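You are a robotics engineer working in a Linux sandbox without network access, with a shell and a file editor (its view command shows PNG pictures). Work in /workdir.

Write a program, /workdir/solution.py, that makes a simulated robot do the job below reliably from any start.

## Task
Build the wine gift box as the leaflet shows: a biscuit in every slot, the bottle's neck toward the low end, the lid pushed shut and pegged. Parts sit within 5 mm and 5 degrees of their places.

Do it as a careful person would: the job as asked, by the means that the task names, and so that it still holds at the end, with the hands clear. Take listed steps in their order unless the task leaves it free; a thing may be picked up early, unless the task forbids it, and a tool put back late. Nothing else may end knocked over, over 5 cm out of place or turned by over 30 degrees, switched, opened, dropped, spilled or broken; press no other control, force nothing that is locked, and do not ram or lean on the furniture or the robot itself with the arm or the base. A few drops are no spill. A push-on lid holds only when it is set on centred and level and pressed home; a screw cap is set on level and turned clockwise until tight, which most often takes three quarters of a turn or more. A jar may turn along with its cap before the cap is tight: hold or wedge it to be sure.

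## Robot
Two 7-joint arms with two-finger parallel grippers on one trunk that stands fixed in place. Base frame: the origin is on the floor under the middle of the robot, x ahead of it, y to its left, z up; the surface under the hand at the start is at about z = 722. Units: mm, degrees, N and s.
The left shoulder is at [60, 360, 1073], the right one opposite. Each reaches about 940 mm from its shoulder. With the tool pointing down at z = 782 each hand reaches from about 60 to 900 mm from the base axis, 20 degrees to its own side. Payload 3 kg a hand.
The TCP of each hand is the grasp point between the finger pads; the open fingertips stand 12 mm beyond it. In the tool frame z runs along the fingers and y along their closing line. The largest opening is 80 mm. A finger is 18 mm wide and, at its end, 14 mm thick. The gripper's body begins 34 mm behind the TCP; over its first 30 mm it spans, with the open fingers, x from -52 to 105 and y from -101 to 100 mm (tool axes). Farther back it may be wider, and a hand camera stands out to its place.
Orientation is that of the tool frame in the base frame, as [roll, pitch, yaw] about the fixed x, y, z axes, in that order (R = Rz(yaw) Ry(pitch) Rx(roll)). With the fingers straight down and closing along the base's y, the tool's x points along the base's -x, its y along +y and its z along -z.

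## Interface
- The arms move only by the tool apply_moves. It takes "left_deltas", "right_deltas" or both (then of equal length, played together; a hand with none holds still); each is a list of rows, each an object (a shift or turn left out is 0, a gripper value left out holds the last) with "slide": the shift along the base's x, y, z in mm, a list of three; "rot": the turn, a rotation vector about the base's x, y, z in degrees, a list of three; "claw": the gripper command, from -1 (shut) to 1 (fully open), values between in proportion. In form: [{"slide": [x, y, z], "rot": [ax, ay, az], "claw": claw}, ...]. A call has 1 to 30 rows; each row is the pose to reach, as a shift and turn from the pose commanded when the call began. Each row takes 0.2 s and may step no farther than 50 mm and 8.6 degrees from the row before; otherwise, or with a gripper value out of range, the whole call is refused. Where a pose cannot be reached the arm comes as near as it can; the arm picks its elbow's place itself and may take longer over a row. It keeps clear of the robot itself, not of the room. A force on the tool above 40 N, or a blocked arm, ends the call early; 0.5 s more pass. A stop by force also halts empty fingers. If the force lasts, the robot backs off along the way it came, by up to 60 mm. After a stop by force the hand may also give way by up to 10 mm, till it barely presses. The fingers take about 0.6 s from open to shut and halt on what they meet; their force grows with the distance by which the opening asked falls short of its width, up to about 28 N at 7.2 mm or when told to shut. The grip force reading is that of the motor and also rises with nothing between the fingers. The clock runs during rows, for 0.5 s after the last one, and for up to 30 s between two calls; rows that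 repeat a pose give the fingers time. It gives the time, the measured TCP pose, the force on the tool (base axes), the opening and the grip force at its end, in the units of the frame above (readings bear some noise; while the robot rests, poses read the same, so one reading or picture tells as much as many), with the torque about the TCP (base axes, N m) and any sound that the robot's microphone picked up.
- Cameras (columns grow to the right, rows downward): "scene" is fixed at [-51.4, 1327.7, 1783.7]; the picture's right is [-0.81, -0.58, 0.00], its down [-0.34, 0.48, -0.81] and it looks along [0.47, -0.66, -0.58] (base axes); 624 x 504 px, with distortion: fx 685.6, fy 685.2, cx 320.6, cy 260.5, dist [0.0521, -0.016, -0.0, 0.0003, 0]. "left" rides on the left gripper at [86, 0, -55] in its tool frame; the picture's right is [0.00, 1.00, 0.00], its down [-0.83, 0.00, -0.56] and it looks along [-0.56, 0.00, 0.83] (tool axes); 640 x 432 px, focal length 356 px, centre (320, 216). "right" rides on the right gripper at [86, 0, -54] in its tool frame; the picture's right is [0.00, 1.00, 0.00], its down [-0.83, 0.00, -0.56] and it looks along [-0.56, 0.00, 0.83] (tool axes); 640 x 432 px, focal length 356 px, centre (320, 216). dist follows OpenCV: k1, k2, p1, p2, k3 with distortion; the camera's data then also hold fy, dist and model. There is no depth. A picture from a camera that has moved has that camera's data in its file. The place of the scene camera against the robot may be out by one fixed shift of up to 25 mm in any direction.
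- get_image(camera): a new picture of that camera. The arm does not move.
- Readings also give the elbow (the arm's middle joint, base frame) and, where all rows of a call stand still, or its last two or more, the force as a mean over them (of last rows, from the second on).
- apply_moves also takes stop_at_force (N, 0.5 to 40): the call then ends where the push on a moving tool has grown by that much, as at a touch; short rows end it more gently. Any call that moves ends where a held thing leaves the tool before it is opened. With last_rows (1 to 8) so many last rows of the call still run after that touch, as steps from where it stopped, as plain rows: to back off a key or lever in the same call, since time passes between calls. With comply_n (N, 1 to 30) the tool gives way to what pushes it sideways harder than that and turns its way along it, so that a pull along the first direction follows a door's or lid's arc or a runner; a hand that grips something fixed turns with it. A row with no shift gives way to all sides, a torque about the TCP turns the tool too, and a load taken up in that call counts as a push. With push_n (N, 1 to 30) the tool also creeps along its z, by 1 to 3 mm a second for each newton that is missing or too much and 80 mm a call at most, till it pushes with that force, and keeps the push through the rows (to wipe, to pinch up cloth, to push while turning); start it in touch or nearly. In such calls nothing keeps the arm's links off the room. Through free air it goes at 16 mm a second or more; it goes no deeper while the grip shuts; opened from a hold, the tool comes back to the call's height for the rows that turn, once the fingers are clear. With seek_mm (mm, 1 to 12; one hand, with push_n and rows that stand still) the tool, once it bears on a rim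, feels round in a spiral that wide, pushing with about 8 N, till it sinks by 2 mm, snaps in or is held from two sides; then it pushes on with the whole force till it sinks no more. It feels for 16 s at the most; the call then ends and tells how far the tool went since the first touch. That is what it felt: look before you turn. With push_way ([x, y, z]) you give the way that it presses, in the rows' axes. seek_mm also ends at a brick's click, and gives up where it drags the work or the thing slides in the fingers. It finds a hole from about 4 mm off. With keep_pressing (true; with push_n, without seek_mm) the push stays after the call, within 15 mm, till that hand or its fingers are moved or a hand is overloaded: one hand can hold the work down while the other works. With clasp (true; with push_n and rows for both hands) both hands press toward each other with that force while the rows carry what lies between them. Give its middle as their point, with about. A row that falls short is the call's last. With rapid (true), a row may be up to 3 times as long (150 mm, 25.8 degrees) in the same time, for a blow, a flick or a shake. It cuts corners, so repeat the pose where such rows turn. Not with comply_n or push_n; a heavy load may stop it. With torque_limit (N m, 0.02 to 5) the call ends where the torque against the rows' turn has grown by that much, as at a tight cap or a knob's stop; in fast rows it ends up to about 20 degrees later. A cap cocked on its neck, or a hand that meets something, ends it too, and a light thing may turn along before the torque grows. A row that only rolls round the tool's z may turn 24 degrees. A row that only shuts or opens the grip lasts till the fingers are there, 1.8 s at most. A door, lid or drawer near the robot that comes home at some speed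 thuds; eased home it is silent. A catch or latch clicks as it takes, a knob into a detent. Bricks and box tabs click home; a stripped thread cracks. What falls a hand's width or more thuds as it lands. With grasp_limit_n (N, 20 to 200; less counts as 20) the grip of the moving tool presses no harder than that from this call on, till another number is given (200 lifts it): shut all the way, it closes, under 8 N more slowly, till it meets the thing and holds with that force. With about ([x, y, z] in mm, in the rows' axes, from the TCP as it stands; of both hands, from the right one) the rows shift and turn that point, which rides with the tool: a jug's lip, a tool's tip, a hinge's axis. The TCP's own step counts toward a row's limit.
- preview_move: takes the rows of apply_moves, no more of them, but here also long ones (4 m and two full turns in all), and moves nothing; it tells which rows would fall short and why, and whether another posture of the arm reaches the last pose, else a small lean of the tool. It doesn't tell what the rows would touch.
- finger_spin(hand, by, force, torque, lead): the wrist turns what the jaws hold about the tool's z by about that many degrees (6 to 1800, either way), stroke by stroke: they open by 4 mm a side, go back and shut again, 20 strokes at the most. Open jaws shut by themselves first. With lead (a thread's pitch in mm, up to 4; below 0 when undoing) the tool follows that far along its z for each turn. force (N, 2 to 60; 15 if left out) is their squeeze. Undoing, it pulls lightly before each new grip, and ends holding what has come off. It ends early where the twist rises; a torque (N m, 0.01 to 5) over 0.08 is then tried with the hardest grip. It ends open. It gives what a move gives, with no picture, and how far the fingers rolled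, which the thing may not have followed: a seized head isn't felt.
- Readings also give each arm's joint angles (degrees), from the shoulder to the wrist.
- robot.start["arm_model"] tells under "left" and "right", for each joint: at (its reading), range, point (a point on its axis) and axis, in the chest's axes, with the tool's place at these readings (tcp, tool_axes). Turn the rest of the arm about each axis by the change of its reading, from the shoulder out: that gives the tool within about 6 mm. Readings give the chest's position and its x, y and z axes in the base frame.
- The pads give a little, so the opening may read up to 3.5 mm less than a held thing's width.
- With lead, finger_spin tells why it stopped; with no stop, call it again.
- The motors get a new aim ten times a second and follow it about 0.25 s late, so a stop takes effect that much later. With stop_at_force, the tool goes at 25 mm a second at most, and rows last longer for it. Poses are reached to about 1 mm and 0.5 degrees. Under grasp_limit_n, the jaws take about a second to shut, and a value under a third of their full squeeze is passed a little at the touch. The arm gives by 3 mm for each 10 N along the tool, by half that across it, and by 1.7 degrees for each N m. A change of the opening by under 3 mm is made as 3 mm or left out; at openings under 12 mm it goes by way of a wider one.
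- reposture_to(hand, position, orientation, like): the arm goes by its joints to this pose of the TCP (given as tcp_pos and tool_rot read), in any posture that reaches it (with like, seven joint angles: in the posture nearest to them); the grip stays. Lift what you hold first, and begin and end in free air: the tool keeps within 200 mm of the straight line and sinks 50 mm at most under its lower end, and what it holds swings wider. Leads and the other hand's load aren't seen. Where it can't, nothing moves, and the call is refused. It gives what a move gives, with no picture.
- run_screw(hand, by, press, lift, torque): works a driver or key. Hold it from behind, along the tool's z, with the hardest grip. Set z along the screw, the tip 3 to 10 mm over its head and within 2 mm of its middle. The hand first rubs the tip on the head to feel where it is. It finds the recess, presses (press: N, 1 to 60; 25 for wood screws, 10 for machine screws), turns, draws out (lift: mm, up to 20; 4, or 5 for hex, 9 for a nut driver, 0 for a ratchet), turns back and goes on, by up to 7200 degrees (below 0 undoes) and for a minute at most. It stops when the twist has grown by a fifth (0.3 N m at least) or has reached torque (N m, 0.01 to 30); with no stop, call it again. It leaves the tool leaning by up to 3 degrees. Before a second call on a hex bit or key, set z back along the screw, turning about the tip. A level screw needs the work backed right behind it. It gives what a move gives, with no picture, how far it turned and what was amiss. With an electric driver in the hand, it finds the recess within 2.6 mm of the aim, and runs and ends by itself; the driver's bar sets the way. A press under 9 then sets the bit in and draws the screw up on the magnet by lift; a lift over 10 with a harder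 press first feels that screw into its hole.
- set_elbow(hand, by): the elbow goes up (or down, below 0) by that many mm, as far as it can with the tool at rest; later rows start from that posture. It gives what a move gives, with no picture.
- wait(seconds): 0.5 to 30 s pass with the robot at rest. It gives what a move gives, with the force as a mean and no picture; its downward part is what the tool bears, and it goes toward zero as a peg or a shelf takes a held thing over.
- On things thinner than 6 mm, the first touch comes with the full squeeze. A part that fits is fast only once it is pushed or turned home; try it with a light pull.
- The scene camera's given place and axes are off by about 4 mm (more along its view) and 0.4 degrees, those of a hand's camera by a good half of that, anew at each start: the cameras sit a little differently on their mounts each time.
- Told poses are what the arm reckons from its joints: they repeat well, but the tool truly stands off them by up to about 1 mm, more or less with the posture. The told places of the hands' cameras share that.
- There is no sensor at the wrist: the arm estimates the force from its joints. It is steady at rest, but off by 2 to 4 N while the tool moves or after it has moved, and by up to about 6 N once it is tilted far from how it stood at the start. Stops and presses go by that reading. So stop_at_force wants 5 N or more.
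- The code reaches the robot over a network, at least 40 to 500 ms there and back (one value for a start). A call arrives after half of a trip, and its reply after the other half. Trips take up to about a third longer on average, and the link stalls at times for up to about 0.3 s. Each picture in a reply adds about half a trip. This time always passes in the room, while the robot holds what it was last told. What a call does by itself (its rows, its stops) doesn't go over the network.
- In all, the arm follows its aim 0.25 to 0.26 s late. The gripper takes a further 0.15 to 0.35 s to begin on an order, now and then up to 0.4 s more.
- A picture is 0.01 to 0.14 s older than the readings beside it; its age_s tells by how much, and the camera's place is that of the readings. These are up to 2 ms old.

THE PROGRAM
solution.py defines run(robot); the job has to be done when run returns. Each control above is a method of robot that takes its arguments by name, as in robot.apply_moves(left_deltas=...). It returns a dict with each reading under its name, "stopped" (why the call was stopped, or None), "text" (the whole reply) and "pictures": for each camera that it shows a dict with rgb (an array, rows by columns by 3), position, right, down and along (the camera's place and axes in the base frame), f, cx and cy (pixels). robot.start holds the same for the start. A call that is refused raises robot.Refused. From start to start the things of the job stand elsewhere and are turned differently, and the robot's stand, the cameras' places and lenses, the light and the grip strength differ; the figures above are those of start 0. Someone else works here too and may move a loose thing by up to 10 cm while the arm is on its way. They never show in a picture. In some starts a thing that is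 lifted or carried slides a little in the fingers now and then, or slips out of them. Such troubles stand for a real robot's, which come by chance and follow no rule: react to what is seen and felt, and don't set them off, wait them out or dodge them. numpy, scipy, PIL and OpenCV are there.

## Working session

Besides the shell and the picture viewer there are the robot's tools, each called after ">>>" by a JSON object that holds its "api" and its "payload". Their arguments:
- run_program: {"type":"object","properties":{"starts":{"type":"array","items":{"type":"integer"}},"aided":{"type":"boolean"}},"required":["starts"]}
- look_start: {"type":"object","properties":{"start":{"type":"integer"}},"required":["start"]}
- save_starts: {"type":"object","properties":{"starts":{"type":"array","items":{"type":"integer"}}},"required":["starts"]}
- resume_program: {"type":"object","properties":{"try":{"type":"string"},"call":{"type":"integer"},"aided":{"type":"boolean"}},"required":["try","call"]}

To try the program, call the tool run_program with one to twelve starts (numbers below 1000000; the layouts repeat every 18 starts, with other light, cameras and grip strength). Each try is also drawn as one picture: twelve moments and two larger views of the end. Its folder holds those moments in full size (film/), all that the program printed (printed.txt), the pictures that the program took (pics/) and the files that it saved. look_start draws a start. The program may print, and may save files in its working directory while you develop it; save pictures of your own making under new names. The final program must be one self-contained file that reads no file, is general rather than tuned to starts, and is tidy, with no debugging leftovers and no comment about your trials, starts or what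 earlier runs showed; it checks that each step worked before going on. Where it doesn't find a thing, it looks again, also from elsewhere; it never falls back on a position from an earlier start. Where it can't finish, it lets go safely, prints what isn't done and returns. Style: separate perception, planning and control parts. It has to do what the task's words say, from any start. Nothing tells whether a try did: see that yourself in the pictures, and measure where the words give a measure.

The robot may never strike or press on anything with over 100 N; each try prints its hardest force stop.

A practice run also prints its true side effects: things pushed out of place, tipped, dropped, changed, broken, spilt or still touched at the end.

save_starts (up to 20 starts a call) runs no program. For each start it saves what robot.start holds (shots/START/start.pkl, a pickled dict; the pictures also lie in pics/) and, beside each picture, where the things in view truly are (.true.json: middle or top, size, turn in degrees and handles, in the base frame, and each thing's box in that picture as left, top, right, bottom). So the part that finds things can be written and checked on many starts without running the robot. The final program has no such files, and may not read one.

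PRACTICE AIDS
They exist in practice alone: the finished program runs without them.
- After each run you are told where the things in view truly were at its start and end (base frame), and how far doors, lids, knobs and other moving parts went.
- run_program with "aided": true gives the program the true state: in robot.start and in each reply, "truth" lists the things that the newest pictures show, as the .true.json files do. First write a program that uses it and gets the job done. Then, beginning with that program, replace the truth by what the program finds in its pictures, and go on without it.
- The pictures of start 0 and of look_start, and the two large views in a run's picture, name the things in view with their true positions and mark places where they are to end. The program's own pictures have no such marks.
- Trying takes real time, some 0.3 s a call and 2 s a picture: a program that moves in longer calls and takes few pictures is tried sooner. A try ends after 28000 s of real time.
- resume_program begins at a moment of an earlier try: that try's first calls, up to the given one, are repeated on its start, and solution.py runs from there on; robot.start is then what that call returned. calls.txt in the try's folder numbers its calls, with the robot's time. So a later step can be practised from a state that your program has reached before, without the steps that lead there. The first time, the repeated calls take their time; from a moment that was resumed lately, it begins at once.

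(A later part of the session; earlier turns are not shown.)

View /workdir/start0/pics/000_scene.png

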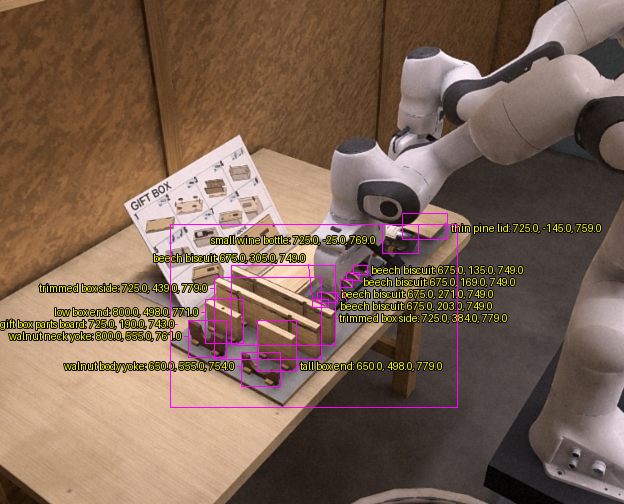

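View /workdir/start0/pics/000_right.png

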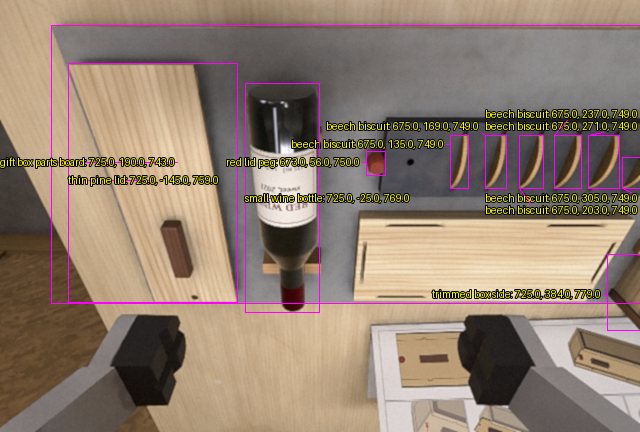

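View /workdir/start0/pics/000_left.png

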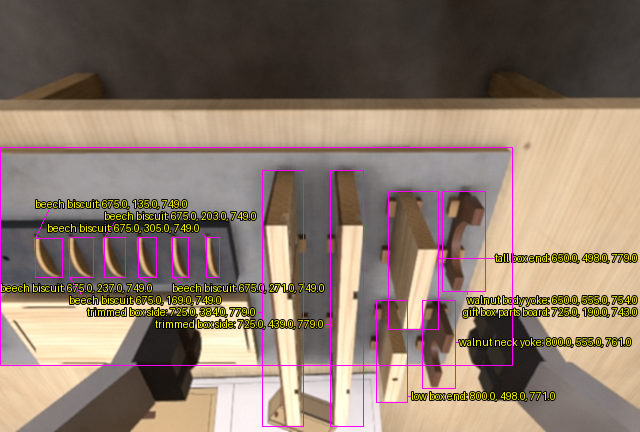

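```bash
cd /workdir; cat dev/meas.py; echo ------; cat dev/ik.py; echo ------; cat dev/mont.py; echo -----; sed -n '/^def main/,$p' solution.py
```

```text
import numpy as np, pickle, cv2
from scipy.spatial.transform import Rotation as Rot
from scipy.optimize import least_squares
from scipy.ndimage import map_coordinates, gaussian_filter1d
np.set_printoptions(suppress=True,precision=2,linewidth=200)
class Cam:
    def __init__(s,p,d=np.zeros(6)):
        s.p=p; R=np.array([p['right'],p['down'],p['along']]).T; R=Rot.from_matrix(R).as_matrix()
        s.c=np.array(p['position'])+R@d[:3]; s.R=R@Rot.from_rotvec(d[3:6],degrees=True).as_matrix(); s.f=p['f']*(1+(d[6] if len(d)>6 else 0)/100); s.pp=np.array([p['cx']-.5,p['cy']-.5])
    def proj(s,X):
        q=(np.asarray(X,float)-s.c)@s.R; return q[...,:2]/np.maximum(q[...,2:],1)*s.f+s.pp
    def back(s,uv,axis,val):
        d=s.R@np.r_[(np.array(uv)-s.pp)/s.f,1]; return s.c+d*(val-s.c[axis])/d[axis]
    def rect(s,o,a,b,na,nb,sc):
        "ortho picture: o + a*i/sc + b*j/sc"
        i,j=np.meshgrid(np.arange(int(na*sc)),np.arange(int(nb*sc)))
        X=np.array(o)+i[...,None]/sc*np.array(a)+j[...,None]/sc*np.array(b)
        uv=s.proj(X).astype(np.float32); return cv2.remap(s.p['rgb'],uv[...,0],uv[...,1],cv2.INTER_CUBIC)
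def grid(im,o,sc,step=10,sa=1,sb=1):
    im=im.copy(); h,w=im.shape[:2]
    for ax,(n,o0,sg) in enumerate([(w,o[0],sa),(h,o[1],sb)]):
        for v in range(int(o0)-400,int(o0)+400):
            k=int(round((v-o0)*sg*sc))
            if 0<=k<n:
                L=14 if v%step==0 else 8 if v%5==0 else 4
                if ax==0: cv2.line(im,(k,0),(k,L),(0,255,0),1)
                else: cv2.line(im,(0,k),(L,k),(0,255,0),1)
                if v%step==0:
                    cv2.putText(im,str(v),(k-12,26) if ax==0 else (16,k+4),0,0.4,(0,255,255),1)
    for v in range(int(o[0])-400,int(o[0])+400):
        for u in range(int(o[1])-400,int(o[1])+400):
            if v%step==0 and u%step==0:
                cv2.circle(im,(int(round((v-o[0])*sa*sc)),int(round((u-o[1])*sb*sc))),1,(0,255,0),-1)
    return im
def find(cam,P0,P1,rng,n=None):
    a,b=cam.proj(P0),cam.proj(P1); n=int(np.clip(np.linalg.norm(np.array(P1)-P0)/5,3,40))
    t=(np.arange(n)+.5)/n; X=np.array(P0)+t[:,None]*(np.array(P1)-P0)
    uv=cam.proj(X); d=cam.proj(X+(np.array(P1)-P0)*1e-3)-uv; d/=np.linalg.norm(d,axis=1)[:,None]+1e-9; nr=np.c_[-d[:,1],d[:,0]]
    ok=(uv[:,0]>10)&(uv[:,0]<630)&(uv[:,1]>10)&(uv[:,1]<422)&~((uv[:,1]>295)&(np.abs(uv[:,0]-320)>120))&(((X-cam.c)@cam.R)[:,2]>20)
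    X,uv,d,nr=X[ok],uv[ok],d[ok],nr[ok]
    if not len(X): return X,uv,nr
    s=np.arange(-rng,rng+.01,.25); im=cam.p['rgb'].astype(np.float32)
    P=uv[:,None,None]+s[None,:,None,None]*nr[:,None,None]+np.arange(-3,4)[None,None,:,None]*d[:,None,None]
    pr=np.stack([map_coordinates(im[...,c],[P[...,1],P[...,0]],order=1,mode='nearest').mean(2) for c in range(3)],-1)
    g=np.linalg.norm(gaussian_filter1d(pr,3,axis=1,order=1),axis=2)*4
    k=g.argmax(1); ok=(k>1)&(k<len(s)-2)&(g.max(1)>6)
    return X[ok],(uv+s[k][:,None]*nr)[ok],nr[ok]
def rectedges(x0,x1,y0,y1,z):
    c=[[x0,y0,z],[x1,y0,z],[x1,y1,z],[x0,y1,z]]; return [(c[i],c[(i+1)%4]) for i in range(4)]
def calib(pics,edges,nf=6):
    d=np.zeros(nf)
    for rng in (8,5,3,2):
        M=[(p,)+find(Cam(p,d),a,b,rng) for p in pics for a,b in edges]; M=[m for m in M if len(m[1])]
        def res(d):
            C={id(p):Cam(p,d) for p in pics}
            return np.concatenate([((C[id(p)].proj(X)-uv)*n).sum(1) for p,X,uv,n in M])
        d=least_squares(res,d,loss='cauchy',f_scale=0.5).x; r=res(d)
    print('calib',d,np.median(np.abs(r)),len(r)); return d
------
import numpy as np, pickle
from scipy.spatial.transform import Rotation as Rot
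np.set_printoptions(suppress=True,precision=1,linewidth=200)
def rv(v): return Rot.from_rotvec(np.asarray(v,float), degrees=True).as_matrix()
def stretch(hand,p,R):
    sh=np.array([60,360 if hand=='left' else -360,1073.]); v=sh-p; u=-R[:,2]; a=v@u
    d=np.hypot(a-207,np.sqrt(v@v-a*a)-88); c=(d*d-326.6**2-392.7**2)/(2*326.6*392.7)
    return round(d,1), round(26.8+np.degrees(np.arccos(c)),1) if c<1 else None
def tool(yaw=0,tilt=0): return rv([0,0,yaw])@rv([0,tilt,0])@np.diag([-1.,1,-1])
------
import sys
from PIL import Image, ImageDraw
fs=sys.argv[2:]; cols=3 if len(fs)>4 else 2
if len(fs)==1: cols=1
ims=[Image.open(f).convert('RGB') for f in fs]
w=max(i.width for i in ims); h=max(i.height for i in ims)
W=Image.new('RGB',(w*cols,h*((len(fs)+cols-1)//cols)))
for i,(f,im) in enumerate(zip(fs,ims)):
    ImageDraw.Draw(im).text((4,4),f[-22:],fill=(0,255,0)); W.paste(im,(w*(i%cols),h*(i//cols)))
W.save(sys.argv[1])
-----
def main(robot,L,Rr):
    Rr.go([480,-250,1000],tool())
    for p,R in [([680,200,1000],tool(0,25)),([760,190,900],tool(0,10)),([760,190,900],tool(0,-20)),([760,160,860],tool(45,0)),([790,170,900],tool(85,5)),([770,220,880],tool(-45,0)),([780,220,900],tool(-90,10)),([760,200,900],tool(-150,0)),([770,200,860],tool(-90,0)),([740,190,830],tool(0,0))]:
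        L.go(p,R); L.shot()
    pick(L,237)
    L.go([746.5,275,800],tool(90))
    for off in (1.5,1.0,0.6,-1.5,-1.0,-0.6):
        L.go([746.5+off,275,781],tool(90)); L.fix([746.5+off,275,781],tool(90),tol=0.2,n=3); print('OFF',off); 
        if abs(off)==1: L.shot()
        L.go(L.p-[0,0,9],step=3,stop_at_force=6)
        L.go(L.p+[0,0,10],step=5)
    L.go([748.5,275,779],tool(90))
    L.go(L.p,hold=1,push_n=8,seek_mm=4); print(L.last['text']); L.shot('biscuit','bottom')
    L.grip(16); L.go(L.p+[0,0,35],step=15); L.shot()
    pick(L,203)
    L.go([746.5,105,800],tool(80))
    L.go([745.0,105,779],tool(90),ok=True)
    L.go(L.p,hold=1,push_n=8,seek_mm=4); print(L.last['text']); L.shot('biscuit','bottom')
    L.grip(16); L.go(L.p+[0,0,120],step=25)
    L.go([725,384,900],tool(0),claw=0); L.go([725,384,814],step=25); L.grip(0); L.go([725,384,900],step=25)
    L.go([745,190,900],tool(-90)); L.go([745,190,850],step=20); L.shot('side','bottom')
    for off in (1.5,0.8,-1.5,-0.8,0):
        L.go([745+off,190,848],tool(-90)); L.fix([745+off,190,848],tool(-90),tol=0.2,n=3); print('OFF',off)
        L.go(L.p-[0,0,10],step=3,stop_at_force=6)
        L.go(L.p+[0,0,11],step=5)
    L.go([747,190,846],tool(-90))
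    L.go(L.p,hold=1,push_n=8,seek_mm=4); print(L.last['text']); L.shot('side','bottom')
    L.grip(30); L.go(L.p+[0,0,60],step=20); L.shot('side','bottom')
```

```bash
cd /workdir; ls shots/3 shots/3/pics; python3 -c "
import pickle
s=pickle.load(open('shots/3/start.pkl','rb'))
print(s.keys())
for k,v in s['pictures'].items(): print(k,{a:(b if a!='rgb' else b.shape) for a,b in v.items()})
"; cat shots/3/pics/000_left.true.json | head -c 1500; ls runs/006_start1 runs/006_start1/film; cat runs/006_start1/calls.txt | head
```

```text
shots/3:
pics
start.pkl

shots/3/pics:
000_left.json
000_left.png
000_left.true.json
000_right.json
000_right.png
000_right.true.json
000_scene.json
000_scene.png
000_scene.true.json
dict_keys(['stopped', 'text', 'time', 'left_tcp_pos', 'left_tool_rot', 'left_wrist_force', 'left_torque', 'left_finger_gap', 'left_finger_force', 'left_joint angles', 'left_elbow', 'right_tcp_pos', 'right_tool_rot', 'right_wrist_force', 'right_torque', 'right_finger_gap', 'right_finger_force', 'right_joint angles', 'right_elbow', 'chest position', 'chest axes', 'pictures', 'arm_model'])
scene {'position': array([ 681.6,  866.1, 1436.7]), 'right': array([-0.9998, -0.0176,  0.    ]), 'down': array([-0.0128,  0.7268, -0.6867]), 'along': array([ 0.0121, -0.6866, -0.7269]), 'f': 574.7, 'cx': 320.6, 'cy': 260.5, 'fy': 574.3, 'dist': array([ 0.0521, -0.016 , -0.    ,  0.0003,  0.    ]), 'model': 'radial', 'age_s': 0.024, 'rgb': (504, 624, 3)}
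right {'position': array([ 505.2,  -17.1, 1091.5]), 'right': array([8.0e-04, 1.0e+00, 1.1e-03]), 'down': array([ 0.8264, -0.0012,  0.563 ]), 'along': array([ 5.630e-01,  5.000e-04, -8.264e-01]), 'f': 356.5, 'cx': 320.0, 'cy': 216.0, 'age_s': 0.029, 'rgb': (432, 640, 3)}
left {'position': array([ 368.5,  468.8, 1077.9]), 'right': array([-5.e-04,  1.e+00, -2.e-04]), 'down': array([8.274e-01, 5.000e-04, 5.617e-01]), 'along': array([ 5.617e-01,  1.000e-04, -8.274e-01]), 'f': 356.5, 'cx': 320.0, 'cy': 216.0, 'age_s': 0.05, 'rgb': (432, 640, 3)}
{"time_s": 0.0, "things": [{"name": "beech biscuit", "centre": [675.0, 305.0, 749.0], "size": [56.0, 4.0, 23.0], "yaw": 0.0, "tilt": 2, "foot_top_z": [737.0, 762.0], "box": [181, 253, 193, 285]}, {"name": "beech biscuit", "centre": [675.0, 271.0, 749.0], "size": [56.0, 4.0, 23.0], "yaw": 0.0, "tilt": 2, "foot_top_z": [737.0, 762.0], "box": [153, 253, 167, 285]}, {"name": "beech biscuit", "centre": [675.0, 237.0, 749.0], "size": [56.0, 4.0, 23.0], "yaw": 0.0, "tilt": 2, "foot_top_z": [737.0, 762.0], "box": [124, 253, 141, 285]}, {"name": "beech biscuit", "centre": [675.0, 203.0, 749.0], "size": [56.0, 4.0, 23.0], "yaw": 0.0, "tilt": 2, "foot_top_z": [737.0, 762.0], "box": [96, 253, 114, 285]}, {"name": "beech biscuit", "centre": [675.0, 169.0, 749.0], "size": [56.0, 4.0, 23.0], "yaw": 0.0, "tilt": 2, "foot_top_z": [737.0, 762.0], "box": [68, 253, 88, 285]}, {"name": "beech biscuit", "centre": [675.0, 135.0, 749.0], "size": [56.0, 4.0, 23.0], "yaw": 0.0, "tilt": 2, "foot_top_z": [737.0, 762.0], "box": [39, 253, 61, 285]}, {"name": "trimmed box side", "centre": [725.0, 384.0, 779.0], "size": [286.0, 18.0, 90.0], "yaw": 0.0, "tilt": 0, "foot_top_z": [734.0, 824.0], "box": [217, 199, 271, 410]}, {"name": "trimmed box side", "centre": [725.0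, 439.0, 779.0], "size": [286.0, 18.0, 90.0], "yaw": 0.0, "tilt": 0, "foot_top_z": [734.0, 824.0], "box": [276, 199, 306, 410]}, {"name": "tall box end", "centre": [650.0, 498.0, 779.0], "size": [91.0, 15.0, 90.0], "yaw": 0.0, "tilt": 0, "foot_truns/006_start1:
calls.txt
film
film.png
pics
printed.txt
shots.pkl
solution.py

runs/006_start1/film:
00_0s.png
01_5s.png
02_10s.png
03_24s.png
04_31s.png
05_37s.png
06_42s.png
07_47s.png
08_53s.png
09_63s.png
10_82s.png
11_86s.png
1 1.6 s apply_moves
2 3.8 s apply_moves
3 3.8 s get_image
4 5.2 s apply_moves
5 5.3 s get_image
6 6.7 s apply_moves
7 6.8 s get_image
8 8.6 s apply_moves
9 8.7 s get_image
10 10.3 s apply_moves
```

```bash
cd /workdir; ls runs/003_start3/pics | grep png | tr '\n' ' '; python3 dev/mont.py /tmp/m.png $(ls runs/003_start3/pics/*.png | sed -n '4,12p')
```

```text
000_left.png 000_right.png 000_scene.png 003_left.png 006_left.png 008_left.png 010_left.png 013_left.png 015_left.png 017_left.png 020_left.png 022_left.png 024_left.png 034_left.png 036_left.png 039_left.png 041_left.png 044_left.png 046_left.png 050_left.png 054_right.png 056_right.png 057_scene.png 
```

View /tmp/m.png

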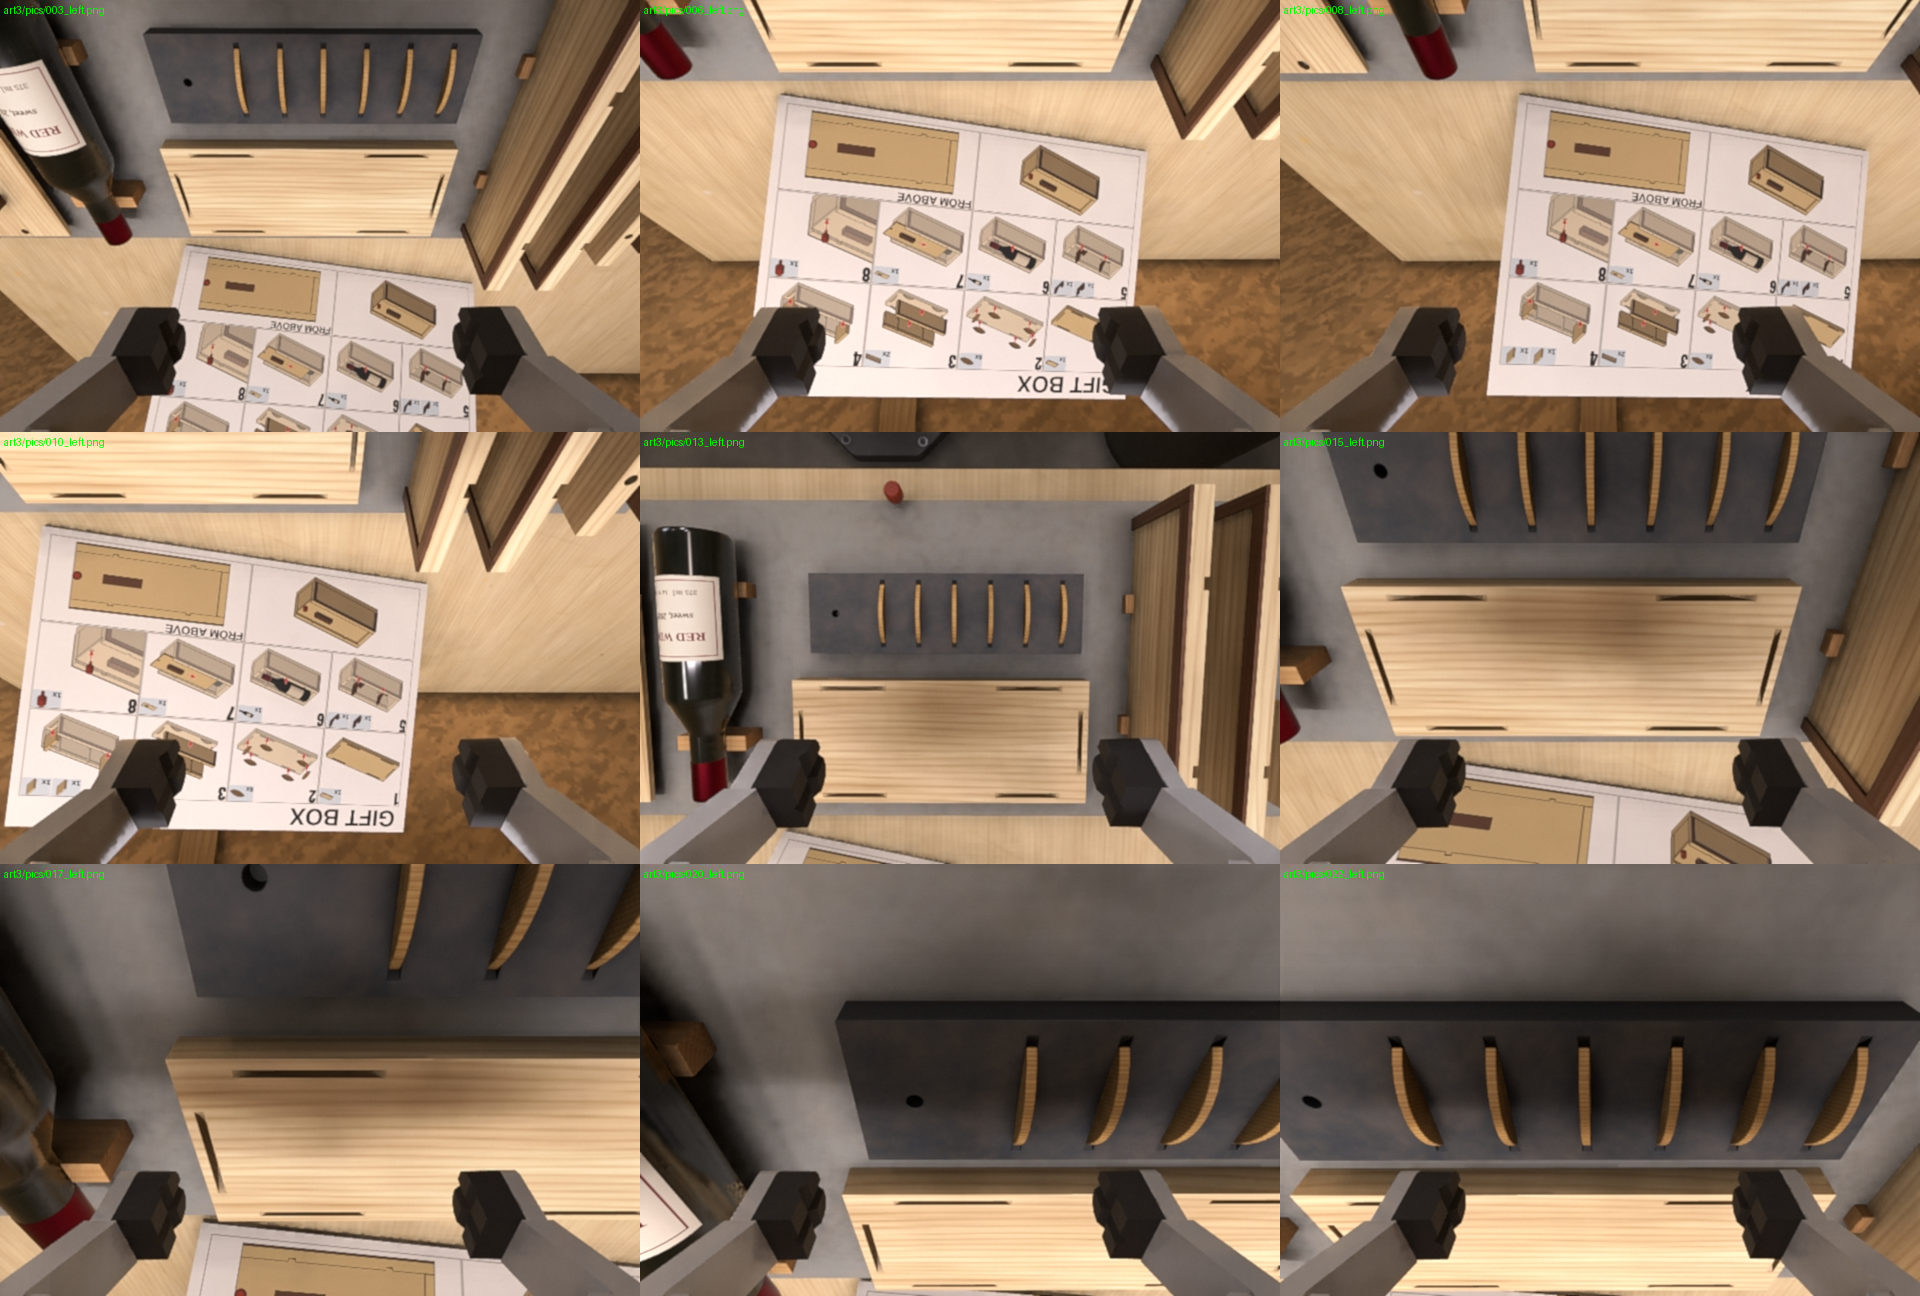

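```bash
cd /workdir; python3 dev/mont.py /tmp/m.png $(ls runs/003_start3/pics/*.png | sed -n '14,22p')
```

```text
(no output)
```

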